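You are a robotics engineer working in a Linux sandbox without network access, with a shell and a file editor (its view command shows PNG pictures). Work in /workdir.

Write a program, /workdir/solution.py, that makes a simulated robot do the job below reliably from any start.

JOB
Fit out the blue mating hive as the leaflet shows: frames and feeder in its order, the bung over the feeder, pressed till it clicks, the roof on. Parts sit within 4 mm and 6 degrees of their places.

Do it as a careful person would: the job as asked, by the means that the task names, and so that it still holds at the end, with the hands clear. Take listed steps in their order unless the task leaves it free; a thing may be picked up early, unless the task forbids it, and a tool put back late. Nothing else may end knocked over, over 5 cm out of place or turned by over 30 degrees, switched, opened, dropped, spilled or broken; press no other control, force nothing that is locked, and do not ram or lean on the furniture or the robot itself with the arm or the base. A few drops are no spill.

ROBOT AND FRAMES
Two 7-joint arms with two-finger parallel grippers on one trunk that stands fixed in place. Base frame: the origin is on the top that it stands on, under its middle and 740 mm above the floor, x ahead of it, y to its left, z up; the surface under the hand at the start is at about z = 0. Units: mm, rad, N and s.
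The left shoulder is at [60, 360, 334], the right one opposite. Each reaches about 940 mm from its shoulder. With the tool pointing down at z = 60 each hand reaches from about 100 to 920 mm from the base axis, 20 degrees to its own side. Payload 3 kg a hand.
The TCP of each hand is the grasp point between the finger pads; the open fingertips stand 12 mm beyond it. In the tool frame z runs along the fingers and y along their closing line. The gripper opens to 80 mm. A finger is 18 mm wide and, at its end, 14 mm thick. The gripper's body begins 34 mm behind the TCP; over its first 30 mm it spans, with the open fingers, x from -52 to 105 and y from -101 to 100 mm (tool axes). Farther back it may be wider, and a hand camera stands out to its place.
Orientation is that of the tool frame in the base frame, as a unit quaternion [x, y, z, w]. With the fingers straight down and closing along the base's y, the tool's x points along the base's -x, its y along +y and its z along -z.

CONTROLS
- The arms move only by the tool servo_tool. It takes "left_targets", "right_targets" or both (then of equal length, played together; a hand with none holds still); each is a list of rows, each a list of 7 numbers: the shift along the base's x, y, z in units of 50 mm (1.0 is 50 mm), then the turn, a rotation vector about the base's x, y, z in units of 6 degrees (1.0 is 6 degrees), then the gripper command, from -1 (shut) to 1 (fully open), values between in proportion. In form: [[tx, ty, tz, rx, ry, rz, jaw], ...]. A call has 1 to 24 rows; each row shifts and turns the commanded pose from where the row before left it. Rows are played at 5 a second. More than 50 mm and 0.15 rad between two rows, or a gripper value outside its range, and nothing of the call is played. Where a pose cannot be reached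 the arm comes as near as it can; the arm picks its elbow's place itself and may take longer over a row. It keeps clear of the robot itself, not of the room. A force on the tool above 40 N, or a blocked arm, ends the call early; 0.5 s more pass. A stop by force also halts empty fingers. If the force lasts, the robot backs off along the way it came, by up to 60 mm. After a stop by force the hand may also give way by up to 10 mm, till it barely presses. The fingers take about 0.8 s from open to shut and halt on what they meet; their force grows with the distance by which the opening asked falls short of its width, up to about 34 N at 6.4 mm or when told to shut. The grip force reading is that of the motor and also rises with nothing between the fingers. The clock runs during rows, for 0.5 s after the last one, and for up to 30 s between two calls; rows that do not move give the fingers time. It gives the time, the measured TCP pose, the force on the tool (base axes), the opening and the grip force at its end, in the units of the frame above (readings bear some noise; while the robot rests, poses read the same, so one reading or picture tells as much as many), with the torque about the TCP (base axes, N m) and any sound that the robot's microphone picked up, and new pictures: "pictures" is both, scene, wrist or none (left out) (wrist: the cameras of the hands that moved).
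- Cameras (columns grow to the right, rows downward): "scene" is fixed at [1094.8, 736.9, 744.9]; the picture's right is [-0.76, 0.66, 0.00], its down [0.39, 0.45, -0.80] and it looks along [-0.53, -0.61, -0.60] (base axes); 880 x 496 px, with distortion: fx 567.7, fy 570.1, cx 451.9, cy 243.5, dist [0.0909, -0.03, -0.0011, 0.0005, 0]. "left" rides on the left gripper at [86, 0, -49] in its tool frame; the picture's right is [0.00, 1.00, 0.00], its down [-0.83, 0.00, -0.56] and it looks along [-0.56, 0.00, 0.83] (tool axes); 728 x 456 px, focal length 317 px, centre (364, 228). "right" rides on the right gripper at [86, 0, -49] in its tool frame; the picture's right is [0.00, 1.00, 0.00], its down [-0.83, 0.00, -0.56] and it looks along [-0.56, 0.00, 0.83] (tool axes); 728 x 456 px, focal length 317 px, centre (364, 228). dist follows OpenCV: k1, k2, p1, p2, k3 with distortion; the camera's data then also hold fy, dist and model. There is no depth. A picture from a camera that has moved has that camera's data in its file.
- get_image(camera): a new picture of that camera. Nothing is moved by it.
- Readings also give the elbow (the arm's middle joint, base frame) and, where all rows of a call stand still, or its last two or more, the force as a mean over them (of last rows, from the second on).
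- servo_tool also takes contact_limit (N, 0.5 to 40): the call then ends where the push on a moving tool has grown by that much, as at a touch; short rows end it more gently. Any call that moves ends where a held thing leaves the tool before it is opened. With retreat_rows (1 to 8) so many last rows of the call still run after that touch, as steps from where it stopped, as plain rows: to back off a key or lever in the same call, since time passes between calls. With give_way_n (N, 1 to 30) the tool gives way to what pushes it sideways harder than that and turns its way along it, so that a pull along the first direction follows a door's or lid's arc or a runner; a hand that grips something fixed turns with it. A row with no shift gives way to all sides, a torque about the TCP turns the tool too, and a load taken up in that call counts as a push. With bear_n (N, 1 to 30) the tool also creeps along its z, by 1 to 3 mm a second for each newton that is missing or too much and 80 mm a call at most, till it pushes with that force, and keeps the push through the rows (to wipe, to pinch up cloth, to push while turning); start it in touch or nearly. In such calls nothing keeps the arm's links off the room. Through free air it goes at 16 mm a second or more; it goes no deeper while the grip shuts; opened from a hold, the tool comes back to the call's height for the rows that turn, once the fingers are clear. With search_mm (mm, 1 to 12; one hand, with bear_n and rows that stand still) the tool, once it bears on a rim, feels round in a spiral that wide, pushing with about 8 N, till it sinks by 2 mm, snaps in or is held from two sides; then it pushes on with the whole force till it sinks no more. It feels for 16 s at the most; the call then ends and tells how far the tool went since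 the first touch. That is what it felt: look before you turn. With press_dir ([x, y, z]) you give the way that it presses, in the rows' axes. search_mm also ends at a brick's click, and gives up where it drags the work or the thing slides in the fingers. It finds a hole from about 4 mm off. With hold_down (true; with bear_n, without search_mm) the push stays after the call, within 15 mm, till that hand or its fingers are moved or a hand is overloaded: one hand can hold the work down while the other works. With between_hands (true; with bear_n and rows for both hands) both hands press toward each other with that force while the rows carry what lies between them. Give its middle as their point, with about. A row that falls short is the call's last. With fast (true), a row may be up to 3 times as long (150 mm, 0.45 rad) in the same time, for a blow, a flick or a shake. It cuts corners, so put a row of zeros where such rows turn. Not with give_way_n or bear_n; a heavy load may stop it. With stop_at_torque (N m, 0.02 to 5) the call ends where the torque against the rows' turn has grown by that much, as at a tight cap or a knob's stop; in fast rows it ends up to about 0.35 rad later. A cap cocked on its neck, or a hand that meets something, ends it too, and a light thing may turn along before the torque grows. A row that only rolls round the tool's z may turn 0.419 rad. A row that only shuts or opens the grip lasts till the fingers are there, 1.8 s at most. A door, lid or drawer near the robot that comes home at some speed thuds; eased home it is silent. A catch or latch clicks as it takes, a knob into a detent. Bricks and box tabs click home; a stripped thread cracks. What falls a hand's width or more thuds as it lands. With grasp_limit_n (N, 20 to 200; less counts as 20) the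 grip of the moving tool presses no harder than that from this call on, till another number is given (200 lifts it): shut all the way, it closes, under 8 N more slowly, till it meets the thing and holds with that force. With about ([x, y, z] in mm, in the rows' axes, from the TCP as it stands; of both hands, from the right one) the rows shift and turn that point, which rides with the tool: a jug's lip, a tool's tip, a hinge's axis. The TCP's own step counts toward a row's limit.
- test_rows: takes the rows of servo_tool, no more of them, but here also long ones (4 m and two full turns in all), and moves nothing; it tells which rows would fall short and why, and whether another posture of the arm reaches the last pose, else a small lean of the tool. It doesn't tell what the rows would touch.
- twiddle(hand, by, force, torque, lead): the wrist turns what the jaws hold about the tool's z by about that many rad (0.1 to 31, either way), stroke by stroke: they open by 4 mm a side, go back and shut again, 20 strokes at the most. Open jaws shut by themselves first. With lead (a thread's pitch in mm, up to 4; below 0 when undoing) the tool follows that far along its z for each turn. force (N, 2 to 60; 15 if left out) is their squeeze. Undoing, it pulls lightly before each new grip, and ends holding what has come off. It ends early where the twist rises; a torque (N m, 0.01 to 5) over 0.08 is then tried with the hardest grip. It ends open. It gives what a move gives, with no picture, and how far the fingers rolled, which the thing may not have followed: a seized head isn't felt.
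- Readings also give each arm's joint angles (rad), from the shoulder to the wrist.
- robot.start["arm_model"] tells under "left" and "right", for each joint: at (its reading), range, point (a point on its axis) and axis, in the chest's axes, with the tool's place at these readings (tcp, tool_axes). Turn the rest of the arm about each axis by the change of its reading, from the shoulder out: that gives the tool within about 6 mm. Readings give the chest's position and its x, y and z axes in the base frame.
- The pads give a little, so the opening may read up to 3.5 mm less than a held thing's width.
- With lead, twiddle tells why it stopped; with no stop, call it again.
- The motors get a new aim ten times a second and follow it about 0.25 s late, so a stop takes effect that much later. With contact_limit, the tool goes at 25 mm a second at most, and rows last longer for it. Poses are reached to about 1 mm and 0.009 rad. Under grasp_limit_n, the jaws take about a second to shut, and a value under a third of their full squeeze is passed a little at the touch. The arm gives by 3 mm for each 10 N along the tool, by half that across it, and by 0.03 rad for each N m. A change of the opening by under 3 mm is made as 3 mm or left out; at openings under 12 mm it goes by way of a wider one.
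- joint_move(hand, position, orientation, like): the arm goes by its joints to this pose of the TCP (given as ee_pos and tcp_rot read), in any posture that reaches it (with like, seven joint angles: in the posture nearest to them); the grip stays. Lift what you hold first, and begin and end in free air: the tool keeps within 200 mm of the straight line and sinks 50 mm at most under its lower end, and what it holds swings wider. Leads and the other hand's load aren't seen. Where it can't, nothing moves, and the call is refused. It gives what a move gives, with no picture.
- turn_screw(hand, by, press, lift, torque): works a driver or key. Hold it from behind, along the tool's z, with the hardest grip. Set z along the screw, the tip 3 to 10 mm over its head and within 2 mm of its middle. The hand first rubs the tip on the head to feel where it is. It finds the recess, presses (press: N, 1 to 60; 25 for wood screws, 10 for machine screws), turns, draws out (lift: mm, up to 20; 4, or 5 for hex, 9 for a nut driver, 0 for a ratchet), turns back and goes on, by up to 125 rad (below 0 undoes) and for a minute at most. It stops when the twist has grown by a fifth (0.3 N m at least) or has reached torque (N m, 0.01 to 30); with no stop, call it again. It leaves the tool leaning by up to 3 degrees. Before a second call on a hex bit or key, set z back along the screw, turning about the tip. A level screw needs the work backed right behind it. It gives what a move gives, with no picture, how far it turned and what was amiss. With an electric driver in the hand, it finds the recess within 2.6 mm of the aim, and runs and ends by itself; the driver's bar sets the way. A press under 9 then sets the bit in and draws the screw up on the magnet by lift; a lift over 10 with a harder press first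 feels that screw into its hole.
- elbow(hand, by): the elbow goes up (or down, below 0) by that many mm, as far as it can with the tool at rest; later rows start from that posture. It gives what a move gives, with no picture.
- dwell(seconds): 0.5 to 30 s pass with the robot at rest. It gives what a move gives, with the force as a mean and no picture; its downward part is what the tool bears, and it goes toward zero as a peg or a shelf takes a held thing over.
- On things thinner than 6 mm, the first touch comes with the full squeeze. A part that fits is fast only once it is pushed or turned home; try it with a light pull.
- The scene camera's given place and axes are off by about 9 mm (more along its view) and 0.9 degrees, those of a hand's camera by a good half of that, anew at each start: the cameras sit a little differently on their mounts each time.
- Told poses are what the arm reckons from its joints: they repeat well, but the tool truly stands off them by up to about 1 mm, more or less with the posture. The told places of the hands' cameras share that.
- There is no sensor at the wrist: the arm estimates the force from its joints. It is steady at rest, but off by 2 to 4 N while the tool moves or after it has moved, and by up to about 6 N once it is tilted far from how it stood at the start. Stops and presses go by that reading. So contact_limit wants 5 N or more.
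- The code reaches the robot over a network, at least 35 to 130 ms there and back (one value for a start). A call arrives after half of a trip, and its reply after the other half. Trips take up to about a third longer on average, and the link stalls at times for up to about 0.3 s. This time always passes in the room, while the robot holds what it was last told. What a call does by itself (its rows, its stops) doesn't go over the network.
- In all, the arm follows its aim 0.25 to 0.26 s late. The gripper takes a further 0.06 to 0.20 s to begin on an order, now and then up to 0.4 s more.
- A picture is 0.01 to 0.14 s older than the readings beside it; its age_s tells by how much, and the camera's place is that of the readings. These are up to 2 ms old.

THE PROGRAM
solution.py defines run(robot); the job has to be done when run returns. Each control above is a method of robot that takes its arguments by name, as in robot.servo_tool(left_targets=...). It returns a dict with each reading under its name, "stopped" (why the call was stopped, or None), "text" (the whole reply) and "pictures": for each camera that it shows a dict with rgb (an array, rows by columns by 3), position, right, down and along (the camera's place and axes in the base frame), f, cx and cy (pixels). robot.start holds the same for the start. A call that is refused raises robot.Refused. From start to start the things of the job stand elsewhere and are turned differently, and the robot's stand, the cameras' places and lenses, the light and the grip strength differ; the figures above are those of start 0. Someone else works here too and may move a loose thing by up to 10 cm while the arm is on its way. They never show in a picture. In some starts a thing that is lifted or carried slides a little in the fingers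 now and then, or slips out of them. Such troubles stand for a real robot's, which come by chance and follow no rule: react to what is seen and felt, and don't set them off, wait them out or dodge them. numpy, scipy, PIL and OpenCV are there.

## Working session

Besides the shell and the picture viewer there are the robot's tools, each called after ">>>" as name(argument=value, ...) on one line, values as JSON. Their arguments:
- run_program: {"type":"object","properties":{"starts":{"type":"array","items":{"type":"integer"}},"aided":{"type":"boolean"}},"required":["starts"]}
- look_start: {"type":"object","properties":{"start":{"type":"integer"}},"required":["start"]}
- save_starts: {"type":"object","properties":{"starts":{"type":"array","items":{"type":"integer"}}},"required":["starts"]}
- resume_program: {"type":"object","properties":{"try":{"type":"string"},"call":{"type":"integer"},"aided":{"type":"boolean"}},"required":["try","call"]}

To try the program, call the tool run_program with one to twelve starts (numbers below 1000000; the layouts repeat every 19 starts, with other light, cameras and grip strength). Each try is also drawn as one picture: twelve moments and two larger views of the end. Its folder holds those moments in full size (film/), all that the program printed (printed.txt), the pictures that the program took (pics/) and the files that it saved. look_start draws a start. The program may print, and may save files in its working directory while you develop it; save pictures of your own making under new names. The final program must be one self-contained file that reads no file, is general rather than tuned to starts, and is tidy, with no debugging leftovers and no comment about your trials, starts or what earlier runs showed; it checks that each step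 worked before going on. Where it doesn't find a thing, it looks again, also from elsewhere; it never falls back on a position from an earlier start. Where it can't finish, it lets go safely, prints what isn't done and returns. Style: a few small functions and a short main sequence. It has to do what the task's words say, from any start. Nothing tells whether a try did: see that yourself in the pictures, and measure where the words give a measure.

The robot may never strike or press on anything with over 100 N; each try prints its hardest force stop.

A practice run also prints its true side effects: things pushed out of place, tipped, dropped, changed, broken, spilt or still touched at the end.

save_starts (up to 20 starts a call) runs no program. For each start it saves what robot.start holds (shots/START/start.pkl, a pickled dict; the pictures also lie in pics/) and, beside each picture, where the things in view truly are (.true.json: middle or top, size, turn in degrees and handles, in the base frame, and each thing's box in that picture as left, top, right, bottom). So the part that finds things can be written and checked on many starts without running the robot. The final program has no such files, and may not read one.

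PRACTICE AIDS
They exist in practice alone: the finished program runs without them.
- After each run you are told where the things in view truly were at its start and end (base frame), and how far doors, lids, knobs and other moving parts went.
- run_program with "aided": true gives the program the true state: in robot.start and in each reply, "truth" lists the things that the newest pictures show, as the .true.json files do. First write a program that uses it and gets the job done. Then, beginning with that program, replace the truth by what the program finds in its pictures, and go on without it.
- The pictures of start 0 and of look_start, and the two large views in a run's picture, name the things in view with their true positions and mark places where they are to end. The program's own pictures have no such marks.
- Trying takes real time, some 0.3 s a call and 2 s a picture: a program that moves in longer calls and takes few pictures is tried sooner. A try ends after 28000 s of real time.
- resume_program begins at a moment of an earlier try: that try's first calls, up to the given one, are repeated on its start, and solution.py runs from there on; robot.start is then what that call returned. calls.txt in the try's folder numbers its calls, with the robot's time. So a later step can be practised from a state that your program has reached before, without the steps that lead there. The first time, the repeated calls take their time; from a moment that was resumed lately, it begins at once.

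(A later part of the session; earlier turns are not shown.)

```bash
cd /workdir && cat src/s3_see.py
```

```text
# ---------------------------------------------------------------- seeing

# The ranges of log(red / green), log(blue / green) and log(green).
COLOURS = {'blue': [(-.7, .08), (-.22, .7), (2, 6)], 'white': [(-.04, .2), (-.32, .05), (4.9, 6)],
           'red': [(.72, 2), (-.5, 0), (2, 6)], 'orange': [(.56, 1.5), (-2, -.55), (3, 6)],
           'yellow': [(0, .28), (-1.6, -.55), (4.6, 6)], 'green': [(-1.5, -.25), (-1.6, -.35), (2, 6)],
           'brown': [(.28, .65), (-.54, -.05), (2, 4.5)], 'wood': [(.28, .62), (-1, -.48), (3.5, 6)],
           'metal': [(-.1, .27), (-.44, .1), (2, 6)]}


def likeness(rgb, colour):
    """0 to 1 for each pixel: how well it suits the named colour."""
    r, g, b = np.moveaxis(np.log(rgb + 6), -1, 0)
    fits = [np.clip(1 + np.minimum(value - low, high - value) / fade, 0, 1)
            for value, (low, high), fade in zip((r - g, b - g, g), COLOURS[colour], (.08, .12, .3))]
    return fits[0] * fits[1] * fits[2]


class View:
    """One picture of a hand camera, with the poses of the tool and of the camera (eye)."""

    def __init__(self, picture, tool_pose, mount, opening, slack=(.5, .15)):
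        self.rgb, self.slack = picture['rgb'].astype(np.float32), slack
        self.focus, self.centre = picture['f'], np.array([picture['cx'], picture['cy']]) - .5
        self.tool, self.eye = tool_pose, tool_pose @ mount
        self.fingers = [(FINGER, tool_pose @ pose(yaw=turn) @ pose(y=opening / 2)) for turn in (0, 180)]

    def project(self, points, eye):
        local = apply(inv(eye), points)
        return local[..., :2] / np.maximum(local[..., 2:], 1) * self.focus + self.centre

    def inside(self, pixels):
        return ((pixels > 4) & (pixels < np.array(self.rgb.shape[1::-1]) - 5)).all(-1)

    def sample(self, pixels):
        pixels = pixels.astype(np.float32)
        return cv2.remap(self.rgb, pixels[..., 0], pixels[..., 1], cv2.INTER_LINEAR, None, cv2.BORDER_REPLICATE)

    def shows(self, points, eye, blockers):
        """Which of the points are in the picture and hidden by nothing."""
        shown = self.inside(self.project(points, eye)) & ((points - eye[:3, 3]) @ eye[:3, 2] > 20)
        limit = 1 - .8 / norm(points - eye[:3, 3], axis=1)
        for shape, T in [*blockers, *self.fingers]:
            shown[shown] = shape.entry(T, eye[:3, 3], points[shown]) > limit[shown]
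        return shown


def visible_edges(view, eye, shape, T, blockers):
    """The shape's edge points that this view should show: index, pixel, outward normal, on the outline."""
    points = apply(T, shape.points)
    index = np.flatnonzero(view.shows(points, eye, [(shape, T), *blockers]))
    points = points[index]
    pixels = view.project(points, eye)
    along = view.project(points + shape.tangents[index] @ T[:3, :3].T, eye) - pixels
    grain = norm(points - eye[:3, 3], axis=1) / view.focus
    normals = along @ [[0, 1], [-1, 0]] / (norm(along, axis=1, keepdims=True) + 1e-9)
    aside = normals @ eye[:3, :2].T * .7 * grain[:, None]
    before, behind = [np.isfinite(shape.entry(T, eye[:3, 3], points + s * aside)) for s in (1, -1)]
    normals[before] *= -1
    outline = before != behind
    use = np.where(shape.marked[index], before & behind, outline) & (norm(along, axis=1) * grain > .25)
    return index[use], pixels[use], normals[use], outline[use]


def match_edges(view, eye, shape, T, blockers, reach):
    """Pairs model edge points with picture edges up to reach pixels off; also counts those looked for."""
    index, pixels, normals, outline = visible_edges(view, eye, shape, T, blockers)
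    if not len(index):
        return index, pixels, normals, 0
    offsets = np.arange(-2 * reach - 8, 2 * reach + 9) / 2
    across = pixels[:, None] + offsets[:, None] * normals[:, None]
    along = (normals @ [[0, 1], [-1, 0]])[:, None]
    profile = sum(view.sample(across + s * along) for s in (-1.5, 0, 1.5)) / 3
    change = norm(profile[:, 4:] - profile[:, :-4], axis=2)
    before, step, after = change[:, 3:-5], change[:, 4:-4], change[:, 5:-3]
    contrast = step / (norm(profile[:, 6:-6], axis=2) + 60)
    suits = likeness(profile, shape.colour)
    border = np.where(outline[:, None], suits[:, 1:-11] * (1 - suits[:, 11:-1]), 0)
    score = np.sqrt(contrast) * (.25 + border) * np.exp(-(offsets[6:-6] / reach) ** 2)
    score *= (step >= before) & (step > after) & (contrast > .035)
    pick = np.arange(len(index)), score.argmax(1)
    bend = np.minimum(before[pick] - 2 * step[pick] + after[pick], -1e-6)
    shift = offsets[6:-6][pick[1]] + .25 * (before[pick] - after[pick]) / bend
    found = score[pick] > 0
    return index[found], (pixels + shift[:, None] * normals)[found], normals[found], len(index)


def solve(residuals, sigma, start, softness):
    """Robust least squares for parameters that have a zero-mean prior of the given spread."""
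    x = start.copy()
    r = residuals(x)
    J = np.array([(residuals(x + 1e-3 * e) - r) / 1e-3 for e in np.eye(len(x))]).T
    for _ in range(5):
        weighted = J.T / (1 + (r / softness) ** 2) ** 2 / (2 * softness) ** 2
        x -= np.linalg.solve(weighted @ J + np.diag(sigma ** -2.), weighted @ r + x / sigma ** 2)
        r = residuals(x)
    return x


@dataclass
class Guess:
    """A shape near the pose T, uncertain by sigma along and about the axes of a pivot."""
    shape: Shape
    T: np.ndarray
    sigma: tuple
    pivot: np.ndarray = None
    found: int = 0
    sought: int = 0

    def moved(self, step):
        pivot = self.T if self.pivot is None else self.pivot
        return pivot @ twist(step) @ inv(pivot) @ self.T

    @property
    def support(self):
        return self.found / (self.sought + 5)


def fit(views, guesses, blockers=(), reaches=(8, 5, 3, 2)):
    """Moves the guesses onto the pictures' edges; returns how the camera moved within its slack."""
    spreads = [np.repeat(views[0].slack, 3)] + [np.repeat((.3, .06), 3) / (1 if len(views) > 1 else 100)] * len(views)
    sigma = np.concatenate(spreads + [g.sigma for g in guesses])
    x = np.zeros(len(sigma))

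    def unpack(x):
        shared, *steps = x.reshape(-1, 6)
        return ([v.eye @ twist(shared) @ twist(s) for v, s in zip(views, steps)],
                [g.moved(s) for g, s in zip(guesses, steps[len(views):])])

    def errors(x):
        eyes, poses = unpack(x)
        return [((views[i].project(apply(poses[j], guesses[j].shape.points[index]), eyes[i]) - pixels) * normals).sum(1)
                for (i, j), (index, pixels, normals, _) in matches.items()]

    for reach in reaches:
        eyes, poses = unpack(x)
        placed = [(g.shape, T) for g, T in zip(guesses, poses)]
        matches = {(i, j): match_edges(views[i], eyes[i], *placed[j], [*placed[:j], *placed[j + 1:], *blockers], reach)
                   for i, j in product(range(len(views)), range(len(guesses)))}
        x = solve(lambda x: np.concatenate(errors(x)), sigma, x, reach / 2.5)
    for ((_, j), match), error in zip(matches.items(), errors(x)):
        guesses[j].found += (abs(error) < 1).sum()
        guesses[j].sought += match[3]
    for guess, T in zip(guesses, unpack(x)[1]):
        guess.T = T
    return twist(x[:6])


@cache
def top_probes(shape):
    """Points on the shape's upper edges with their directions, and points on its upper faces."""
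    on_top = (abs(shape.tops(shape.points * .998) - shape.points[:, 2]) < 1) | shape.marked
    edges = np.flatnonzero(on_top & (shape.points[:, 2] > shape.tops(shape.points * 1.002) - 1)
                           & (abs(shape.tangents[:, 2]) < .5))
    edges = edges[::max(1, len(edges) // 70)]
    faces = np.random.default_rng(0).uniform(shape.corners.min(0), shape.corners.max(0), (600, 3))
    faces[:, 2] = shape.tops(faces)
    faces = faces[np.isfinite(faces[:, 2])][:40]
    return shape.points[edges], np.arctan2(shape.tangents[edges, 1], shape.tangents[edges, 0]), faces


def rectified(view, xs, ys, z, colour):
    """Maps of a level plane: how well each cell suits an edge in 12 directions, and the colour."""
    pixels = view.project(np.stack(np.broadcast_arrays(xs[:, None], ys, z), -1), view.eye)
    flat = view.sample(pixels)
    dx, dy = np.gradient(np.log(flat + 25), axis=(0, 1))
    xx, xy, yy = [(a * b).sum(2) for a, b in ((dx, dx), (dx, dy), (dy, dy))]
    shown = view.inside(pixels)
    even, odd = [cv2.blur(m * shown / (xx + yy + .02), (2, 2)) for m in (yy - xx, -2 * xy)]
    maps = [even * np.cos(a) + odd * np.sin(a) for a in np.arange(12) * np.pi / 6]
    return np.float32(maps + [likeness(flat, colour) * shown])


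def search(view, shape, z, area, turn, count):
    """The likeliest poses of an upright shape at height z in an area; it repeats after the given turn."""
    cell = 1.6 + shape.radius / 80
    pad = int(shape.radius / cell) + 2
    xs, ys = [np.arange(low - pad * cell, high + pad * cell, cell) for low, high in area]
    edges, directions, faces = top_probes(shape)
    probes = np.vstack([edges, faces])
    levels, layers = np.unique(((probes[:, 2] - probes[:, 2].max()) / 6).round(), return_inverse=True)
    maps = [rectified(view, xs, ys, z + probes[layers == k, 2].mean(), shape.colour) for k in range(len(levels))]
    rows, columns = len(xs) - 2 * pad, len(ys) - 2 * pad
    best, best_yaw = np.zeros((2, rows, columns), np.float32)
    for yaw in np.arange(0, turn, np.degrees(1.6 * cell / shape.radius)):
        cells = (apply(pose(yaw=yaw), probes)[:, :2] / cell).round().astype(int) + pad
        kinds = np.r_[((np.degrees(directions) + yaw) / 15).round().astype(int) % 12, [12] * len(faces)]
        sums = np.zeros((2, rows, columns), np.float32)
        for layer, kind, (i, j) in zip(layers, kinds, cells):
            sums[kind // 12] += maps[layer][kind, i:i + rows, j:j + columns]
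        score = sums[0] * abs(sums[0]) * (sums[1] + 10)
        best_yaw[score > best] = yaw
        best = np.maximum(best, score)
    peaks = np.argwhere((best == cv2.dilate(best, np.ones((7, 7)))) & (best > .25 * best.max()))
    peaks = peaks[np.argsort(-best[tuple(peaks.T)])[:count]]
    return [pose(xs[i + pad], ys[j + pad], z, best_yaw[i, j]) for i, j in peaks]


def tint(view, shape, T, blockers):
    """How well the upper faces of a shape at T have its colour, as far as they are seen."""
    points = apply(T, top_probes(shape)[2])
    points = points[view.shows(points, view.eye, [(shape, T), *blockers])]
    if not len(points):
        return 0.
    return likeness(view.sample(view.project(points, view.eye)[None]), shape.colour).mean()


def covered_table(views, blockers, area):
    """The points of the table in an area that no view shows as bare wood, as far as they are seen."""
    cells = np.mgrid[slice(*area[0], 3), slice(*area[1], 3), :1][..., 0].transpose(1, 2, 0).astype(float)
    seen, bare = np.zeros((2, *cells.shape[:2]), bool)
    for view in views:
        shown = view.shows(cells.reshape(-1, 3), view.eye, blockers).reshape(seen.shape)
        red, _, blue = np.moveaxis(np.log(view.sample(view.project(cells, view.eye)) + 6), -1, 0)
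        seen |= shown
        bare |= shown & (red - blue > .7 * np.percentile((red - blue)[shown], 75)) if shown.any() else False
    return cells[cv2.morphologyEx(np.uint8(seen & ~bare), cv2.MORPH_OPEN, np.ones((5, 5))) > 0]
```

```bash
cd /workdir && cat src/s4_arm.py
```

```text
# ---------------------------------------------------------------- moving

class Arm:
    """One arm with its camera. All moves start from T, the pose that it last read."""

    def __init__(self, robot, name):
        self.robot, self.name, self.side = robot, name, 1 if name == 'left' else -1
        self.shoulder = np.array([60, 360 * self.side, 334])
        self.jaw, self.load, self.clicked = 1., None, False
        self.read(robot.start)
        picture = robot.start['pictures'][name]
        eye = pose(*picture['position'])
        eye[:3, :3] = Rotation.from_matrix(np.transpose([picture[k] for k in ('right', 'down', 'along')])).as_matrix()
        self.mount, self.slack = inv(self.T) @ eye, (8, .6)

    def read(self, reply):
        self.reply, self.opening = reply, reply[f'{self.name}_gripper_width']
        self.clicked |= any(sound in str(reply.get('heard')) for sound in ('snap', 'click'))
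        self.T = pose(*reply[f'{self.name}_ee_pos'])
        self.T[:3, :3] = Rotation.from_quat(reply[f'{self.name}_tcp_rot']).as_matrix()

    def look(self):
        picture = self.robot.get_image(camera=self.name)['pictures'][self.name]
        return View(picture, self.T, self.mount, self.opening, self.slack)

    def bearing(self, point):
        return np.degrees(np.arctan2(point[1] - self.shoulder[1], point[0] - self.shoulder[0]))

    def easy_yaw(self, point):
        """The yaw that puts the last joint in the middle of its range."""
        return self.bearing(point) - 45 * self.side

    def ease(self, T):
        """How far a pose lies within the arm's reach (mm) and the wrist's range (degrees)."""
        x, y, z = apply(inv(T), self.shoulder)
        span = np.hypot(np.hypot(x, y) - 88, z + 207)
        return min(708 - span, span - 185, 160 - abs(wrap(tool_angles(T)[0] - self.easy_yaw(T[:3, 3]))))

    def wrist(self, T):
        """Points on the wrist, which stands out from the tool's axis toward the shoulder."""
        x, y, _ = apply(inv(T), self.shoulder)
        return apply(T @ pose(z=-207, yaw=np.degrees(np.arctan2(y, x))), WRIST.points)

    def aimed(self, target, distance, yaw, lean):
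        """The pose from which the camera looks at a point."""
        T = tool(0, 0, 0, yaw, lean)
        T[:3, 3] = target - apply(T @ self.mount, [0, 0, distance])
        return T

    def line(self, start, goal, step, turn=8.):
        """Poses from start to goal; large turns go the way that the wrist can follow."""
        first, last = tool_angles(start), tool_angles(goal)
        change = wrap(last[0] - first[0])
        if abs(change) > 15:
            now = self.bearing(self.T[:3, 3]) + self.side * np.degrees(self.reply[f'{self.name}_joint angles'][6])
            easy = self.easy_yaw(goal[:3, 3])
            change = easy + wrap(last[0] - easy) - now - wrap(first[0] - now)
        begin = np.r_[start[:3, 3], first]
        way = np.r_[goal[:3, 3] - start[:3, 3], change, last[1:] - first[1:]]
        count = int(max(norm(way[:3]) / step, abs(way[3:]).sum() / turn)) + 1
        return [tool(*(begin + way * k / count)) for k in range(1, count + 1)]

    def play(self, poses, **options):
        """Goes through the poses; tells whether nothing stopped it."""
        rows = [[*(step_between(A, B) / np.repeat((50, 6), 3)).tolist(), self.jaw]
                for A, B in zip([self.T, *poses], poses)]
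        for k in range(0, len(rows), 24):
            self.read(self.robot.servo_tool(**{f'{self.name}_targets': rows[k:k + 24]}, **options))
            if self.load and self.opening < self.load.width - 4:
                part, self.load = self.load, None
                part.put(part.T)
                raise Setback(f'the {part.name} slipped out')
            if self.reply['stopped']:
                return False
        return True

    def follow(self, poses, **options):
        if not self.play([*poses, poses[-1]], **options) or not close(self.T, poses[-1], 15, 5):
            raise Setback(f'the {self.name} arm was held up')

    def move(self, goal, step=30):
        self.follow(self.line(self.T, goal, step))

    def feel(self, goal, step, force=9):
        """Moves in short steps till the goal or a touch; tells how far it is from the goal."""
        self.play(self.line(self.T, goal, step), contact_limit=force)
        return norm(goal[:3, 3] - self.T[:3, 3])

    def set_opening(self, opening):
        self.jaw = opening / 40 - 1

    def fingers(self, opening):
        self.set_opening(opening)
        self.play([self.T])

    def travel(self, goal, kit):
        """Goes up, across at the least height that clears all things, and down."""
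        load = [apply(self.load.local, np.r_[self.load.shape.points, self.load.shape.corners])] if self.load else []
        points = np.vstack([HAND.points, finger_points(self.opening), *load])
        step, turn = (45, 8) if self.load else (70, 14)
        sweep = [self.T, *self.line(self.T, goal, step, turn)]
        for height in range(20, 500, 15):
            over = [raised(T, max(0, height - T[2, 3])) for T in sweep]
            swept = np.vstack([np.r_[apply(T, points), self.wrist(T)] for T in over])
            if swept[:, 2].min() > 22 and kit.room(swept, self.load) > 16:
                break
        self.follow([*self.line(self.T, over[0], step), *over, over[-1], *self.line(over[-1], goal, 35)],
                    fast=not self.load)


def finger_points(opening):
    return np.vstack([apply(pose(yaw=turn) @ pose(y=opening / 2), FINGERTIP.points) for turn in (0, 180)])
```

```bash
cd /workdir && cat src/s5_job.py
```

```text
# ---------------------------------------------------------------- finding things

LOOSE = (5, 5, 2, 1, 1, 5)            # spreads of a pose: of a thing that was roughly seen,
STANDING = (8, 8, .2, .05, .05, 3)    # of the hive on the table,
KNOWN = (2, 2, .6, .12, .12, .8)      # of a thing that was seen from near by,
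HELD = (1.5, .1, 1, .15, 1, .12)      # and of a part between the fingers, in the tool's axes
NEAR, FAR = (8, 5, 3, 2), (22, 14, 8, 5, 3, 2)


class Bench:
    """Both arms and the kit. One arm works at a time; the other waits at its side."""

    def __init__(self, robot):
        self.arms = [Arm(robot, 'left'), Arm(robot, 'right')]
        self.kit = Kit()

    def park(self, arm):
        home = tool(320, 600 * arm.side, 430, arm.easy_yaw((320, 600 * arm.side)))
        if not close(arm.T, home, 30, 30):
            arm.travel(home, self.kit)

    def use(self, arm):
        self.park(self.arms[arm is self.arms[0]])
        return arm

    def look_down(self, x, y, distance=380, arm=None):
        """A view of a place on the table from above."""
        arm = arm or self.arms[int(y < -60)]
        poses = [arm.aimed((x, y, 0), distance, yaw, lean) for lean in (30, 15, 0) for yaw in (0, -60 * arm.side)]
        arm.set_opening(80)
        self.use(arm).travel(max(poses, key=lambda T: min(arm.ease(T), 15)), self.kit)
        return arm.look()


def best(marked):
    return max(marked, key=lambda pair: pair[0], default=(0, None))


def rate(kit, view, thing, T):
    """Fits a thing near the pose T; gives a mark from 0 to 1 and the fitted pose."""
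    blockers = kit.placed(thing)
    guess = Guess(thing.shape, T, LOOSE)
    fit([view], [guess], blockers, (5, 3, 2))
    taken = any(norm(other[:3, 3] - guess.T[:3, 3]) < 8 and shape.colour == thing.shape.colour
                for shape, other in blockers)
    return guess.support * (1 + tint(view, thing.shape, guess.T, blockers)) / 2 * (not taken), guess.T


def candidates(kit, view, thing):
    """Poses at which a thing may be in this view."""
    area = (180, 760), (view.eye[1, 3] - 560, view.eye[1, 3] + 560)
    feeder = kit.frames[-1]
    if thing in kit.frames[:-1] and thing.local is None:
        return [feeder.T @ pose(40 * k) for k in range(-5, 6)]
    errors = (0, -12, 12) if view.slack[0] > 1 else (0,)
    found = [T for z in errors for T in search(view, thing.shape, thing.floor + z, area, thing.turn, 5)]
    if thing is kit.stand:
        for T in search(view, BUNG, kit.bung.floor, area, 1, 3):
            found += search(view, STAND, 0, T[:2, 3:] + (-60, 60), 360, 2)
    if thing in (kit.stand, kit.crown):
        found += [T @ pose(yaw=180) for T in found]
    if thing is kit.bung:
        found.append(kit.stand.T @ pose(-50, 0, thing.floor))
    return found


def spot(kit, views, thing):
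    """The mark and the pose of the best match for a thing; one that is partly hidden counts less."""
    matches = []
    for view in views:
        for mark, T in (rate(kit, view, thing, T) for T in candidates(kit, view, thing)):
            shown = view.shows(apply(T, top_probes(thing.shape)[0]), view.eye, kit.placed(thing)).mean()
            matches.append((mark * min(1, .5 + .6 * shown), T))
    return best(matches)


def find(bench, thing, views=()):
    """Finds a thing in the given views or from other places; a doubtful match gets a closer look."""
    places = [] if thing.local is None else [thing.T[:2, 3]]
    places += [(x, y, 470) for x in (540, 400) for y in (150, 520, -250)]
    for views in chain([views], ([bench.look_down(*place)] for place in places)):
        mark, T = spot(bench.kit, views, thing)
        if .45 < mark < .74:
            before, (mark, T) = T, spot(bench.kit, [bench.look_down(*T[:2, 3], 360)], thing)
            mark += .12 * (mark > 0 and close(before, T, 5, 360))
        if mark > .66:
            return thing.put(T)
    raise Setback(f'the {thing.name} is not to be seen')


def measure(kit, view, thing, starts, sigma=LOOSE):
    """Fits a thing that is expected near one of these poses; gives the share of its edges found and the pose."""
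    fits, shifts = [], [(0, 0, NEAR), (0, 0, FAR), (7, 0, NEAR), (-7, 0, NEAR), (0, 7, NEAR), (0, -7, NEAR)]
    for (x, y, reaches), T in product(shifts, starts):
        guess = Guess(thing.shape, pose(x, y) @ T, sigma)
        fit([view], [guess], kit.placed(thing), reaches)
        fits.append((guess.support, guess.T))
        if guess.support > .85:
            break
    return best(fits)


def refresh(bench, thing, arm=None):
    """Measures a thing that lies flat anew."""
    view = bench.look_down(*thing.T[:2, 3], 420, arm)
    support, T = measure(bench.kit, view, thing, [thing.flat()], STANDING)
    if support > .65:
        thing.put(T)
    else:
        find(bench, thing, [view])


def calibrate(bench, arm, overview):
    """Measures how the camera truly sits on the hand, from views of the hive from several sides."""
    hive, views = bench.kit.hive, [overview]
    middle = apply(hive.T, [0, 0, 100])
    for turn, wish in ((90, 0), (0, 25), (-90, -5)):
        poses = [arm.aimed(middle, 320, arm.easy_yaw(middle) + turn * arm.side, lean)
                 for lean in sorted(range(-25, 45, 5), key=lambda lean: abs(lean - wish))]
        bench.use(arm).travel(max(poses, key=lambda T: min(arm.ease(T), 25)), bench.kit)
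        views.append(arm.look())

    def trial(offset, turn):
        mount = arm.mount @ pose(z=offset[2])
        for view in views:
            view.eye = view.tool @ mount
        guess = Guess(hive.shape, pose(*hive.T[:2, 3] + offset[:2], hive.floor, heading(hive.T) + turn), STANDING)
        mount = mount @ fit(views, [guess], reaches=(16, 10, 6, 4, 3, 2))
        return 2 * guess.found - guess.sought, (guess, mount)

    spread = np.diag([9, 9, 14])
    for offsets in ([(0, 0, 0)], [*spread, *-spread], [*spread, *-spread]):
        guess, arm.mount = best(trial(offset, turn) for offset in offsets for turn in (0, 180))[1]
        hive.put(guess.T)
        if guess.support > .85:
            break
    if guess.support < .7:
        raise Setback(f'the {arm.name} camera could not be calibrated')
    overview.eye = overview.tool @ arm.mount
    arm.slack = overview.slack = (.5, .15)


def survey(bench):
    """Calibrates both cameras and finds all things."""
    kit, views = bench.kit, []
    for arm, y in zip(bench.arms[::-1], (-230, 340)):
        arm.travel(arm.aimed((510, y, 0), 540, 0, 30), kit)
        views.append(arm.look())
    find(bench, kit.hive, views)
    for arm, view in zip(bench.arms[::-1], views):
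        calibrate(bench, arm, view)
    for thing in (kit.stand, kit.frames[-1], *kit.parts):
        if thing.local is None:
            find(bench, thing, views)
    for part in (kit.hive, *kit.parts):
        part.home = part.T
    for frame in kit.frames:
        kit.things.append(Thing('rack', RACK_BAY, 0, 180))
        kit.things[-1].put(frame.T)


# ---------------------------------------------------------------- taking and putting

def hand_room(kit, part, T):
    """How much room the hand has at this pose; the fingers need less than its body."""
    body, tips = apply(T, HAND.points), apply(T, finger_points(part.opening))
    return min(kit.room(body, part), kit.room(tips, part) + 8, body[:, 2].min() - 10)


def canted(angle):
    """A sideways tilt of the tool about its pads."""
    return pose(z=8) @ pose(roll=angle) @ pose(z=-8)


def plan(bench, part, holds, goals):
    """The best arm, hold, cant and goal for taking a part to one of the goals, each a list of poses; or None."""
    choices = []
    for yaw, lean in holds:
        hold = part.hold(yaw, lean)
        rooms = {cant: hand_room(bench.kit, part, part.T @ hold @ canted(cant)) for cant in part.cants}
        cant = max(rooms, key=lambda cant: min(rooms[cant], 7) - abs(cant) / 20)
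        start = part.T @ hold @ canted(cant)
        for k, goal in enumerate(goals if rooms[cant] > 3 else []):
            room = min(rooms[cant], *(hand_room(bench.kit, part, T @ hold) for T in goal))
            for arm in bench.arms:
                poses = start, raised(start, 60), *(T @ hold for T in goal)
                ease = min(min(arm.ease(T), 2 * bench.kit.room(arm.wrist(T), part) - 12) for T in poses)
                way = abs(wrap(heading(goal[0]) - heading(part.T))) + norm((goal[0] - part.T)[:2, 3])
                mark = 2 * min(room, 14) + min(ease, 30) - abs(lean) / 2 - way / 30 + 5 * (arm.side > 0)
                if room > -4 and ease > 0:
                    choices.append((mark, (arm, hold, canted(cant), k)))
    return best(choices)[1]


def take(bench, part, arm, hold, cant):
    """Looks at the part from close by and takes it; tells False where it has been moved."""
    kit = bench.kit
    arm.set_opening(part.opening)
    bench.use(arm).travel(raised(part.T @ hold @ cant, 60), kit)
    view, expected = arm.look(), part.T
    support, T = measure(kit, view, part, [expected, part.flat()])
    if support < .5:
        find(bench, part)
        return False
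    part.put(pose(*T[:3, 3], heading(expected)) if part.turn == 1 else T)
    if not close(expected, part.T, 12, 8):
        return False
    grasp = part.T @ hold @ cant
    arm.move(raised(grasp, 35))
    if arm.feel(grasp, 5) > 3:
        arm.move(raised(arm.T, 50))
        raise Setback(f'something is in the way of the {part.name}')
    arm.fingers(0)
    if abs(arm.opening - part.width + .5) > 2.5:
        let_go(arm, part)
        raise Setback(f'the fingers missed the {part.name}')
    arm.load, arm.clicked = part, False
    part.home = part.T if close(part.T, part.home, 12, 360) else part.home
    part.put(arm.T @ centred(inv(arm.T @ inv(cant)) @ part.T, hold), arm)
    arm.follow([raised(arm.T, 5), *arm.line(raised(arm.T, 10), raised(arm.T @ inv(cant), 24), 15, 6)])
    return True


def centred(grip, hold):
    """The part's pose in the tool's axes once the fingers have shut and squared it."""
    x, _, z, _, tilt, _ = step_between(np.eye(4), grip @ hold)
    return pose(x, 0, z, pitch=tilt) @ inv(hold)


def release(arm, part):
    if arm.load:
        arm.load = None
        part.put(part.T)
    arm.fingers(part.opening if part.opening > 30 else part.width + 5)


def let_go(arm, part):
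    """Opens the fingers and lifts the hand off the part."""
    release(arm, part)
    arm.move(raised(arm.T, 60) @ pose(z=-10))


def set_down(bench, arm, part, goal):
    """Stands the held part at a pose, or on what it meets there."""
    target = goal @ inv(part.local)
    arm.travel(raised(target, 25), bench.kit)
    arm.feel(raised(target, -1), 2.5, 7)
    let_go(arm, part)


def shift(bench, part, goals):
    """Stands a part at one of these poses."""
    for _ in range(3):
        choice = plan(bench, part, part.holds(), [[T] for T in goals])
        if not choice:
            break
        arm, hold, cant, k = choice
        if take(bench, part, arm, hold, cant):
            return set_down(bench, arm, part, goals[k])
    raise Setback(f'the {part.name} cannot be taken')


# ---------------------------------------------------------------- fitting

NUDGES = [(0, 0, 0), (.5, .8, 1), (-.5, -.8, -1), (-1, 1.2, 2), (1, -1.2, -2)]


def line_up(kit, arm, part):
    """Measures the held part and its host in one picture; tells whether both were seen."""
    view, trials = arm.look(), []
    for looser, reaches in ((1, (12, *NEAR)), (4, FAR)):
        held = Guess(part.shape, part.T, np.multiply(HELD, looser), arm.T)
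        host = Guess(part.host.shape, part.host.T, np.multiply(KNOWN, looser))
        fit([view], [held, host], kit.placed(part, part.host), reaches)
        trials.append((held.support + host.support - looser / 50, (held, host)))
    held, host = best(trials)[1]
    seen = held.support > .3 and (host.support > .45 or host.sought < 30)
    if seen:
        part.put(held.T, arm)
        part.host.put(host.T, part.host.parent)
    return seen


def insert(kit, arm, part, seat):
    """Brings the held part to its seat; where it is blocked, it backs off and lines up anew."""
    def target(distance, nudge=(0, 0, 0)):
        aside = part.host.T[:3, :3] @ (nudge * (1 - np.abs(part.way)))
        return pose(*aside) @ part.outside(seat, distance) @ inv(part.local)

    arm.travel(target(part.stops[0]), kit)
    for nudge in NUDGES if line_up(kit, arm, part) else []:
        arm.move(target(part.stops[1]), 20)
        if not line_up(kit, arm, part):
            break
        arm.move(target(part.depth + 3, nudge))
        arm.feel(target(max(part.depth - 8, part.short, 1), nudge), 1.5)
        if part.short:
            line_up(kit, arm, part)
        if part.distance(seat) > part.depth - 3:
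            continue
        for force in (9, 12):
            if part.distance(seat) > part.short + 1.5:
                arm.feel(target(part.short - .5), 4 if part.depth > 30 else 1.5, force)
        if part.distance(seat) < part.short + (5 if part is kit.bung else 3):
            return
    arm.move(target(part.stops[0]), 20)
    raise Setback(f'the {part.name} does not find its seat')


def press(arm):
    """Presses the held bung down till it clicks."""
    arm.play([arm.T] * 8, bear_n=30, press_dir=[0, 0, -1])
    for step in (1, 2):
        if not arm.clicked:
            arm.play(arm.line(arm.T, raised(arm.T, -16), step))
    if not arm.clicked:
        raise Setback('the bung did not click')


def push_home(bench, part, arm=None):
    """Pushes the end of a part's handle with the shut fingertips."""
    touch = raised(tool(0, part.shape.corners[:, 1].min() - 12, 2.5, 90, part.lean), 15)
    start = part.outside(part.seat, part.distance(part.seat) + 8) @ touch
    if arm:
        release(arm, part)
        arm.move(start)
    else:
        arm = bench.use(max(bench.arms, key=lambda arm: arm.ease(start)))
        arm.travel(start, bench.kit)
    arm.fingers(0)
    arm.feel(part.outside(part.seat, -1) @ touch, 2, 12)
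    arm.move(pose(*part.host.T[:3, :3] @ part.way * 10) @ arm.T)
    arm.move(raised(arm.T, 60))
    return seated(bench.kit, arm, part, part.seat)


def seated(kit, arm, part, seat):
    """Looks whether the part sits in its seat, and notes where it is."""
    view, guesses = arm.look(), []
    for distance in (0, min(part.depth, 12)):
        own, host = Guess(part.shape, part.outside(seat, distance), LOOSE), Guess(part.host.shape, part.host.T, KNOWN)
        fit([view], [own, host], kit.placed(part, part.host))
        guesses.append((own.support, own, host))
    support, own, host = best(guesses)
    part.host.put(host.T, part.host.parent)
    part.put(own.T)
    leeway = 3 if host.found else 10
    good = support > .5 and abs(part.distance(seat)) < 2.5 and close(own.T, part.outside(seat, 0), leeway, 5)
    if good:
        part.put(part.outside(seat, 0), part.host)
    return good


def clear_front(bench):
    """Makes room for the slide: the hive's front turned outward, the block on the crown board."""
    kit = bench.kit
    hive, block, slide, crown = kit.hive, kit.block, kit.slide, kit.crown
    lane = np.mgrid[-85:86:10, -290:-100:10, 15:16].reshape(3, -1).T
    needed = np.vstack([lane, apply(block.seat @ pose(y=-block.short) @ block.hold(90, block.lean), HAND.points)])
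    if abs(wrap(heading(hive.T) - 90)) > 20 or kit.room(apply(hive.T, needed), hive, block, slide) < -4:
        y = hive.T[1, 3]
        views = [bench.look_down(450, y + side, 450) for side in (-150, 120)]
        covered = covered_table(views, kit.placed(), ((270, 540), (y - 290, y + 290)))
        hand = apply(slide.T @ slide.hold(90, 0), HAND.points)

        def free(T):
            room = min(kit.room(apply(T, needed), hive, block, slide) + 8, 3 * hive.shape.gap(T, covered),
                       kit.room(apply(T, hive.shape.corners), hive), hive.shape.gap(T, hand))
            return room - norm(T[:2, 3] - (400, y)) / 100

        places = (pose(x, y + dy, 0, 90) for x in range(360, 421, 5) for dy in range(-120, 121, 4))
        shift(bench, hive, [max(places, key=free)])
        refresh(bench, hive)
    if block.shape.gap(block.T, apply(hive.T, lane)) < 5:
        refresh(bench, crown)
        shift(bench, block, [crown.T @ pose(x, 0, 8, 90 - heading(crown.T)) for x in (-85, 75)])


def plan_fitting(bench, part):
    goals = [[part.outside(seat, d) for d in (part.stops[0], part.short)] for seat in part.seats()]
    return plan(bench, part, [(90, part.lean)] if part.short else part.holds(), goals)


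def make_ready(bench, part):
    """Lays a part on the slide's mat, turned so that it can be taken with the hold that fits it in."""
    kit, now, places = bench.kit, part.T, []
    x, y, _ = apply(kit.slide.home, kit.slide.shape.middle)
    for aside, turn in product((0, 45, 90), range(0, 181, 15)):
        part.put(pose(x, y + aside, part.floor, turn) @ pose(*-part.shape.middle[:2]))
        if kit.room(apply(part.T, part.shape.points), part) > 5 and plan_fitting(bench, part):
            places.append(part.T)
    part.put(now)
    shift(bench, part, places)


def install(bench, part):
    """Takes a part to its seat and tells whether it sits there; False also where it was only made ready."""
    kit = bench.kit
    if part.short:
        distance = part.distance(part.seat)
        if distance < part.depth - 3 and close(part.T, part.outside(part.seat, distance), 5, 8):
            return push_home(bench, part)
    if part is kit.slide:
        clear_front(bench)
    choice = plan_fitting(bench, part)
    if not choice and part.short:
        return make_ready(bench, part)
    if not choice:
        raise Setback(f'the {part.name} cannot be taken')
    arm, hold, cant, k = choice
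    seat = part.seats()[k]
    if part is kit.roof:
        refresh(bench, kit.hive, arm)
    if not take(bench, part, arm, hold, cant):
        return False
    insert(kit, arm, part, seat)
    if part.short:
        return push_home(bench, part, arm)
    if part is kit.bung:
        press(arm)
    let_go(arm, part)
    return seated(kit, arm, part, seat)


def put_back(bench):
    """Stands what the hands hold where it was taken from."""
    for arm in bench.arms:
        if arm.load:
            set_down(bench, arm, arm.load, arm.load.home)


def attempt(bench, part):
    """Installs a part; after a setback it looks for the hive and the part again and starts anew."""
    lost = False
    for _ in range(6):
        try:
            if lost:
                put_back(bench)
                refresh(bench, bench.kit.hive)
                find(bench, part)
            lost = False
            if install(bench, part):
                return
        except Setback as trouble:
            print(f'Trying again, as {trouble}.')
            lost = True
    raise Setback(f'the {part.name} would not go into its place')


def run(robot):
    bench = Bench(robot)
    to_do = list(bench.kit.parts)
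    try:
        survey(bench)
        while to_do:
            attempt(bench, to_do[0])
            to_do.pop(0)
    except (Setback, robot.Refused) as trouble:
        print(f'Stopped, as {trouble}. Not fitted:', ', '.join(part.name for part in to_do))
    with suppress(Setback, robot.Refused):
        put_back(bench)
        for arm in bench.arms:
            bench.park(arm)
```

```bash
cd /workdir && cat dev/hook.py && cat dev/tr.sh && cat dev/build.py && cat dev/dv.py && cat v/t32.py && ls runs 2>/dev/null | tail -20; ls
```

```text
# ================================================================ DEV ONLY
import pickle, sys, time, zlib, traceback, base64
np.set_printoptions(suppress=True, linewidth=200, precision=1, floatmode='fixed')
DEV = dict(ONLY={}, STATE=None, TRIES=2)
#DEVCONFIG
TR = open('trace.txt', 'w', buffering=1)
def tr(*a): print(*a, file=TR)
def P6(T): return np.r_[T[:3, 3], Rotation.from_matrix(T[:3, :3]).as_euler('ZYX', degrees=True)]
class Recorder:
    def __init__(s, robot):
        s.robot, s.start, s.Refused, s.n, s.t, s.truth = robot, robot.start, robot.Refused, 0, 0, None
        s.f = open('log.pkl', 'wb'); s.dump('start', {}, robot.start)
    def dump(s, name, args, r):
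        q = dict(r); q['pictures'] = {c: {**p, 'rgb': zlib.crc32(np.ascontiguousarray(p['rgb']).tobytes())} for c, p in (r.get('pictures') or {}).items()}
        pickle.dump((name, args, q), s.f); s.f.flush()
    def __getattr__(s, name):
        def call(**args):
            r = getattr(s.robot, name)(**args); s.n += 1; s.dump(name, args, r)
            st = '>'.join(f.name for f in traceback.extract_stack()[:-1] if f.name not in ('run', 'attempt', 'install', 'play', 'follow', '<module>', 'look', 'main', 'dev_run') and f.filename == run.__code__.co_filename)
            if name == 'get_image':
                tr(f'#{s.n} {st} PIC {args["camera"]}'); s.truth = r.get('truth')
            else:
                s.t = r['time_s']; hs = [h for h in ('left', 'right') if args.get(h + '_targets') or args.get('hand') == h] or ['left']
                for h in hs:
                    T = pose(*r[h + '_ee_pos']); T[:3, :3] = Rotation.from_quat(r[h + '_tcp_rot']).as_matrix()
                    o = {k: v for k, v in args.items() if not k.endswith('_targets') and v}
                    extra = {k: v for k, v in r.items() if not k.startswith(('stops so', 'stopped in', 'left', 'right', 'chest', 'pictures', 'text', 'time_s', 'truth', 'taken')) and v is not None}
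                    tr(f'#{s.n} t{s.t:.0f} {st} {h[0]}{len(args.get(h + "_targets", []))}', o or '', np.r_[T[:3, 3], tool_angles(T)], 'F', np.array(r[h + '_force']), 'w', r[h + '_gripper_width'], extra or '')
            return r
        return call
_fit = fit
def fit(views, guesses, *a, **k):
    before = [g.T for g in guesses]; out = _fit(views, guesses, *a, **k); who = sys._getframe(1).f_code.co_name
    if who not in ('rate', 'trial', 'measure'):
        for g, B in zip(guesses, before): tr(f'    {who} {g.shape.colour} {g.found}/{g.sought}', P6(g.T), 'moved', step_between(np.eye(4), inv(B) @ g.T))
        if len(guesses) == 2: tr('    rel', P6(inv(guesses[1].T) @ guesses[0].T))
    return out
_put = Thing.put
def put(s, T, parent=None):
    who = sys._getframe(1).f_code.co_name; _put(s, T, parent)
    L = sys._getframe(1).f_locals
    if who in ('find', 'take', 'refresh', 'calibrate') and parent is None: tr(f'    put {who} {s.name}', P6(T), 'mark %.2f' % L.get('mark', L.get('support', 0)))
Thing.put = put
_attempt = attempt
def state(bench):
    k = bench.kit; idx = lambda p: None if p is None else p.name if isinstance(p, Arm) else k.things.index(p)
    return dict(arms=[(a.mount, a.jaw) for a in bench.arms], things=[(t.local, idx(t.parent)) for t in k.things], homes=[getattr(t, 'home', None) for t in k.things])
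def restore(bench, S):
    k = bench.kit
    for a, (m, j) in zip(bench.arms, S['arms']): a.mount, a.jaw, a.slack = m, j, (.5, .15)
    while len(k.things) < len(S['things']): k.things.append(Thing('rack', RACK_BAY, 0, 180))
    for t, (l, p) in zip(k.things, S['things']): t.local, t.parent = l, None if p is None else k.things[p]
    for t, h in zip(k.things, S['homes']): t.home = h
def attempt(bench, part):
    R = bench.arms[0].robot; i = bench.kit.parts.index(part)
    only = DEV['ONLY'].get(round(R.start['left_ee_pos'][1]), DEV['ONLY'].get(0))
    if only is not None and i not in only: return
    pickle.dump(state(bench), open(f'state_{i}_{R.n}.pkl', 'wb')); tr(f'=== {i} {part.name} from call {R.n}')
    try: _attempt(bench, part)
    finally: print(f'{i}@{R.t:.0f}', end=' ')
_run = run
def run(robot):
    global survey
    if DEV['STATE']:
        S = pickle.loads(base64.b64decode(DEV['STATE'])); survey = lambda bench: restore(bench, S)
        robot.start['pictures'] = {h: dict(position=[0, 0, 0], right=[1, 0, 0], down=[0, 1, 0], along=[0, 0, 1], rgb=np.zeros(1)) for h in ('left', 'right')}
    _run(Recorder(robot))
#!/bin/bash
# compact trace: dev/tr.sh run from to
sed -E 's/"(left|right) joints allow[^]]*\],? ?//; s/.stops so far.: .[^N]*N.,? ?//; s/\{.fast.: True\}/fast/; s/\{.contact_limit.: ([0-9]+)\}/cl\1/; s/, .stopped in row [0-9]+ \([a-z ]*\).: ("[^"]*"|\x27[^\x27]*\x27)//; s/stopped in row ([0-9]+) \([a-z ]*\): /r\1 /; s/the force on the tool changed by as much as was asked[^"]*/TOUCH/; s/; the commanded pose[^\x27"]*//; s/\{\}//; s/ +/ /g; s/\[ /[/g; s/-0\.0([] ])/0\1/g; s/\.0([] ])/\1/g' /workdir/runs/$1*/trace.txt | awk -v a=${2:-0} -v b=${3:-9999} '/^#/{n=substr($1,2)+0} n>=a&&n<=b' | cut -c1-${W:-200}
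# python3 dev/build.py [final | only=<layout>:<i,j,..>;... | state=<file>]
import sys,glob,base64,pickle
src=''.join(open(f).read() for f in sorted(glob.glob('/workdir/src/s[1-9]*.py')))
if 'final' not in sys.argv:
    cfg=''
    for a in sys.argv[1:]:
        k,v=a.split('=',1)
        if k=='only':
            for item in v.split(';'):
                l,ids=item.split(':'); key=0 if l=='*' else round(pickle.load(open(f'/workdir/shots/{l}/start.pkl','rb'))['left_ee_pos'][1])
                cfg+=f"DEV['ONLY'][{key}]={[int(i) for i in ids.split(',') if i]}\n"
        if k=='state': cfg+=f"DEV['STATE']={base64.b64encode(open(v,'rb').read())!r}\n"
    src+=open('/workdir/dev/hook.py').read().replace('#DEVCONFIG\n',cfg)
open('/workdir/solution.py','w').write(src); compile(src,'s','exec'); print(len(src.splitlines()),'lines')
# dev helpers on top of the solution's source parts
import sys,json,glob,pickle,time,os
for _f in sorted(glob.glob('/workdir/src/s[1-9]*.py')): exec(compile(open(_f).read(),_f,'exec'))
np.set_printoptions(suppress=True,linewidth=200,precision=2)
def loadpic(f):
    j=json.load(open(f[:-4]+'.json')); j['rgb']=cv2.imread(f)[...,::-1]; return j
CAMERA=pose(86,0,-49,90,0,-34.3)
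def mkview(j,mount=np.eye(4),opening=80):
    told=pose(*j['position']); told[:3,:3]=Rotation.from_matrix(np.array([j['right'],j['down'],j['along']]).T).as_matrix()
    return View(j,told@inv(CAMERA),CAMERA@mount,opening)
def loadviews(run,mounts=None,opening=80,first=False):
    V={}
    for f in sorted(glob.glob(f'{run}/pics/*.png')):
        n,h=f.split('/')[-1][:-4].split('_')
        if h=='scene' or (n=='000' and not first): continue
        v=mkview(loadpic(f),mounts[h] if mounts else np.eye(4),opening); v.hand=h; V[int(n),h[0]]=v
    return V
def mounts0():
    cal=pickle.load(open('/workdir/runs/003_start0/cal.pkl','rb'))
    return {h:twist(np.r_[x[:3],np.degrees(x[3:6])]) for h,x in cal.items()}
def untwist(T): return step_between(np.eye(4),T)
def draw(v,items,crop=True,sc=2,eye=None,blockers=(),r=1):
    eye=v.eye if eye is None else eye
    im=cv2.resize((255*(v.rgb[...,::-1]/255)**.7).astype(np.uint8),None,fx=sc,fy=sc,interpolation=cv2.INTER_CUBIC); A=[np.zeros((0,2))]
    for k,(sh,T) in enumerate(items):
        i,px,n,o=visible_edges(v,eye,sh,T,[*items[:k],*items[k+1:],*blockers]); A.append(px)
        for p in px: cv2.circle(im,tuple(((p+.5)*sc*16-8).astype(int)),int(16*r),[(255,255,0),(255,0,255),(0,255,0)][k%3],-1,cv2.LINE_AA,4)
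    A=np.vstack(A)
    if crop and len(A):
        a=np.maximum(A.min(0)-12,0)*sc; b=(A.max(0)+12)*sc; im=im[int(a[1]):int(b[1]),int(a[0]):int(b[0])]
    return im
def stack(ims,horiz=False):
    if horiz: return stack([i.transpose(1,0,2) for i in ims]).transpose(1,0,2)
    w=max(i.shape[1] for i in ims)
    return np.vstack([np.pad(i,((0,4),(0,w-i.shape[1]),(0,0))) for i in ims])
def flow(ims,W=1500):
    rows=[[]]
    for i in ims:
        if rows[-1] and sum(j.shape[1]+4 for j in rows[-1])+i.shape[1]>W: rows.append([])
        rows[-1].append(i)
    return stack([stack(r,True) for r in rows])
def ortho(v,T,ex,ey,o,xr,yr,sc,grid=10,eye=None):
    X,Y=np.meshgrid(np.arange(xr[0],xr[1],1/sc),np.arange(yr[1],yr[0],-1/sc))
    uv=v.project(apply(T,np.array(o)+X[...,None]*np.array(ex)+Y[...,None]*np.array(ey)),v.eye if eye is None else eye).astype(np.float32)
    im=cv2.remap(np.ascontiguousarray(v.rgb[...,::-1]),uv[...,0],uv[...,1],cv2.INTER_CUBIC).clip(0,255)
    im=(255*(im/255.)**.7).astype(np.uint8); g=im.copy()
    for x in range(int(np.ceil(xr[0]/grid))*grid,int(xr[1]),grid):
        c=int(round((x-xr[0])*sc)); cv2.line(g,(c,0),(c,im.shape[0]),(0,255,255),1)
        if sc*grid>35 or x%(2*grid)==0:
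            for q in (im,g): cv2.putText(q,str(x),(c+1,10),0,.35,(0,255,0),1)
    for y in range(int(np.ceil(yr[0]/grid))*grid,int(yr[1]),grid):
        c=int(round((yr[1]-y)*sc)); cv2.line(g,(0,c),(im.shape[1],c),(0,255,255),1)
        for q in (im,g): cv2.putText(q,str(y),(0,c-1),0,.35,(0,255,0),1)
    return cv2.addWeighted(im,.72,g,.28,0)
EX,EY,EZ=np.eye(3)
def truth(start):
    """true poses (my origins) of a layout"""
    T={}
    for c in ('scene','left','right'):
        for t in json.load(open(f'/workdir/shots/{start%19}/pics/000_{c}.true.json'))['things']:
            T[t['name'],tuple(t['centre'])]=t
    out=[]
    for (n,c),t in T.items():
        P=pose(c[0],c[1],t['foot_top_z'][0],t['yaw'])
        if n=='hive body': out.append(('hive',P@pose(y=9)))
        elif n=='floor slide': out.append(('slide',P@pose(y=-42)))
        elif n=='entrance block': out.append(('block',pose(c[0],c[1],10,t['yaw'])@pose(y=5)))
        elif 'frame' in n: out.append(({'y':'yellow','b':'brown','f':'green'}[n[0]],raised(P,94)))
        elif n=='crown board': out.append(('crown',P))
        elif n=='queen cage': out.append(('cage',P))
        elif n=='cork bung': out+=[('bung',P),('stand',pose(c[0],c[1],0,t['yaw']-90)@pose(50))]
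        elif n=='hive roof': out.append(('roof',pose(c[0],c[1],10,t['yaw'])))
    return out
SH=dict(hive=hive_shape(),slide=SLIDE,block=BLOCK,yellow=frame_shape('yellow',16),brown=frame_shape('brown',16),green=frame_shape('green',24),crown=crown_shape(),cage=CAGE,bung=BUNG,stand=STAND,roof=roof_shape())
def loadsets():
    out=[]
    for st,k,rgb,T,eye in pickle.load(open('/workdir/v/sets.pkl','rb')):
        out.append((st,k,View(dict(rgb=rgb,f=317,cx=364,cy=228),T,inv(T)@eye,80)))
    return out
TURN=dict(hive=180,slide=360,block=360,yellow=180,brown=180,green=180,crown=360,cage=180,bung=1,stand=360,roof=180)
FLOOR=dict(hive=0,slide=10,block=10,yellow=116,brown=116,green=116,crown=10,cage=11,bung=21,stand=0,roof=10)
import zlib
def readlog(run):
    f=open(glob.glob(f'/workdir/runs/{run}*/log.pkl')[0],'rb'); L=[]
    while True:
        try: L.append(pickle.load(f))
        except EOFError: return L
def runviews(run,mounts=None):
    """call number -> View, with .hand and .truth"""
    d=glob.glob(f'/workdir/runs/{run}*')[0]; L=readlog(run); V={}
    if mounts is None:
        S=pickle.load(open(sorted(glob.glob(d+'/state_*.pkl'))[0],'rb')); mounts=dict(zip(('left','right'),[m for m,_ in S['arms']]))
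    pics={}
    for f in glob.glob(d+'/pics/*.png'):
        im=np.ascontiguousarray(cv2.imread(f)[...,::-1]); pics[zlib.crc32(im.tobytes())]=im
    for n,(name,args,r) in enumerate(L):
        if name!='get_image': last=r; continue
        h=args['camera']; p=dict(r['pictures'][h]); p['rgb']=pics[p['rgb']]
        T=pose(*last[h+'_ee_pos']); T[:3,:3]=Rotation.from_quat(last[h+'_tcp_rot']).as_matrix()
        v=V[n]=View(p,T,mounts[h],last[h+'_gripper_width']); v.hand=h; v.truth=r.get('truth')
    return V
def loadkit(f):
    S=pickle.load(open(glob.glob('/workdir/runs/'+f)[0],'rb')); k=Kit()
    while len(k.things)<len(S['things']): k.things.append(Thing('rack',RACK_BAY,0,180))
    for t,(l,p) in zip(k.things,S['things']): t.local,t.parent=l,None if p is None else k.things[p]
    return k
def P6(T): return np.r_[T[:3,3],Rotation.from_matrix(T[:3,:3]).as_euler('ZYX',degrees=True)].round(1)
def show(v,sc=1): return cv2.resize((255*(v.rgb[...,::-1]/255)**.8).astype(np.uint8),None,fx=sc,fy=sc,interpolation=cv2.INTER_CUBIC)
def overviews():
    out=[(st,[v for s,k,v in loadsets() if s==st and k[0]==1]) for st in (5,15,2,10,13,9)]
    for r in sorted(glob.glob('/workdir/runs/*/state_*.pkl')):
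        d=r.split('/')[-2]
        if d not in [o[-1] for o in out if len(o)>2]:
            V=runviews(d)
            if 2 in V and 4 in V: out.append((int(d.split('start')[1]),[V[2],V[4]],d))
    return [o[:2] for o in out]
class Replay:
    class Refused(Exception): pass
    def __init__(s,run):
        d=glob.glob(f'/workdir/runs/{run}*')[0]; s.L=readlog(run); s.n=0; s.pics={}
        for f in glob.glob(d+'/pics/*.png'):
            im=np.ascontiguousarray(cv2.imread(f)[...,::-1]); s.pics[zlib.crc32(im.tobytes())]=im
        s.start=s.L[0][2]
    def __getattr__(s,name):
        def call(**a):
            s.n+=1; nm,args,r=s.L[s.n]
            if nm!=name: raise EOFError(f'replay diverged at {s.n}')
            return {**r,'pictures':{c:{**p,'rgb':s.pics[p['rgb']]} for c,p in r['pictures'].items()}}
        return call
exec(open('dev/dv.py').read())
def sheet(run,ns,crop=None,sc=1):
    V=runviews(run); ims=[]
    for n in ns:
        im=show(V[n],sc)
        if crop: im=im[crop[2]*sc:crop[3]*sc,crop[0]*sc:crop[1]*sc].copy()
        cv2.putText(im,str(n),(4,16),0,.6,(0,255,0),2); ims.append(im)
        print(n,[(t['name'][:8],t['centre'],t['yaw'],t['tilt']) for t in V[n].truth or [] if any(w in t['name'] for w in WANT)])
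    return ims
if __name__=='__main__':
    WANT=sys.argv[3].split(',') if len(sys.argv)>3 else []
    cv2.imwrite('v/a.png',flow(sheet(sys.argv[1],[int(n) for n in sys.argv[2].split(',')],eval(sys.argv[4]) if len(sys.argv)>4 else None),1500))
005_start2
005_start5
005_start9
006_start8
007_start0
007_start1
007_start6
007_start9
008_start0
008_start12
008_start18
008_start5
009_start19
009_start20
009_start21
009_start22
009_start23
009_start26
009_start31
009_start34
dev
pics
runs
shots
solution.py
src
start0
v
```

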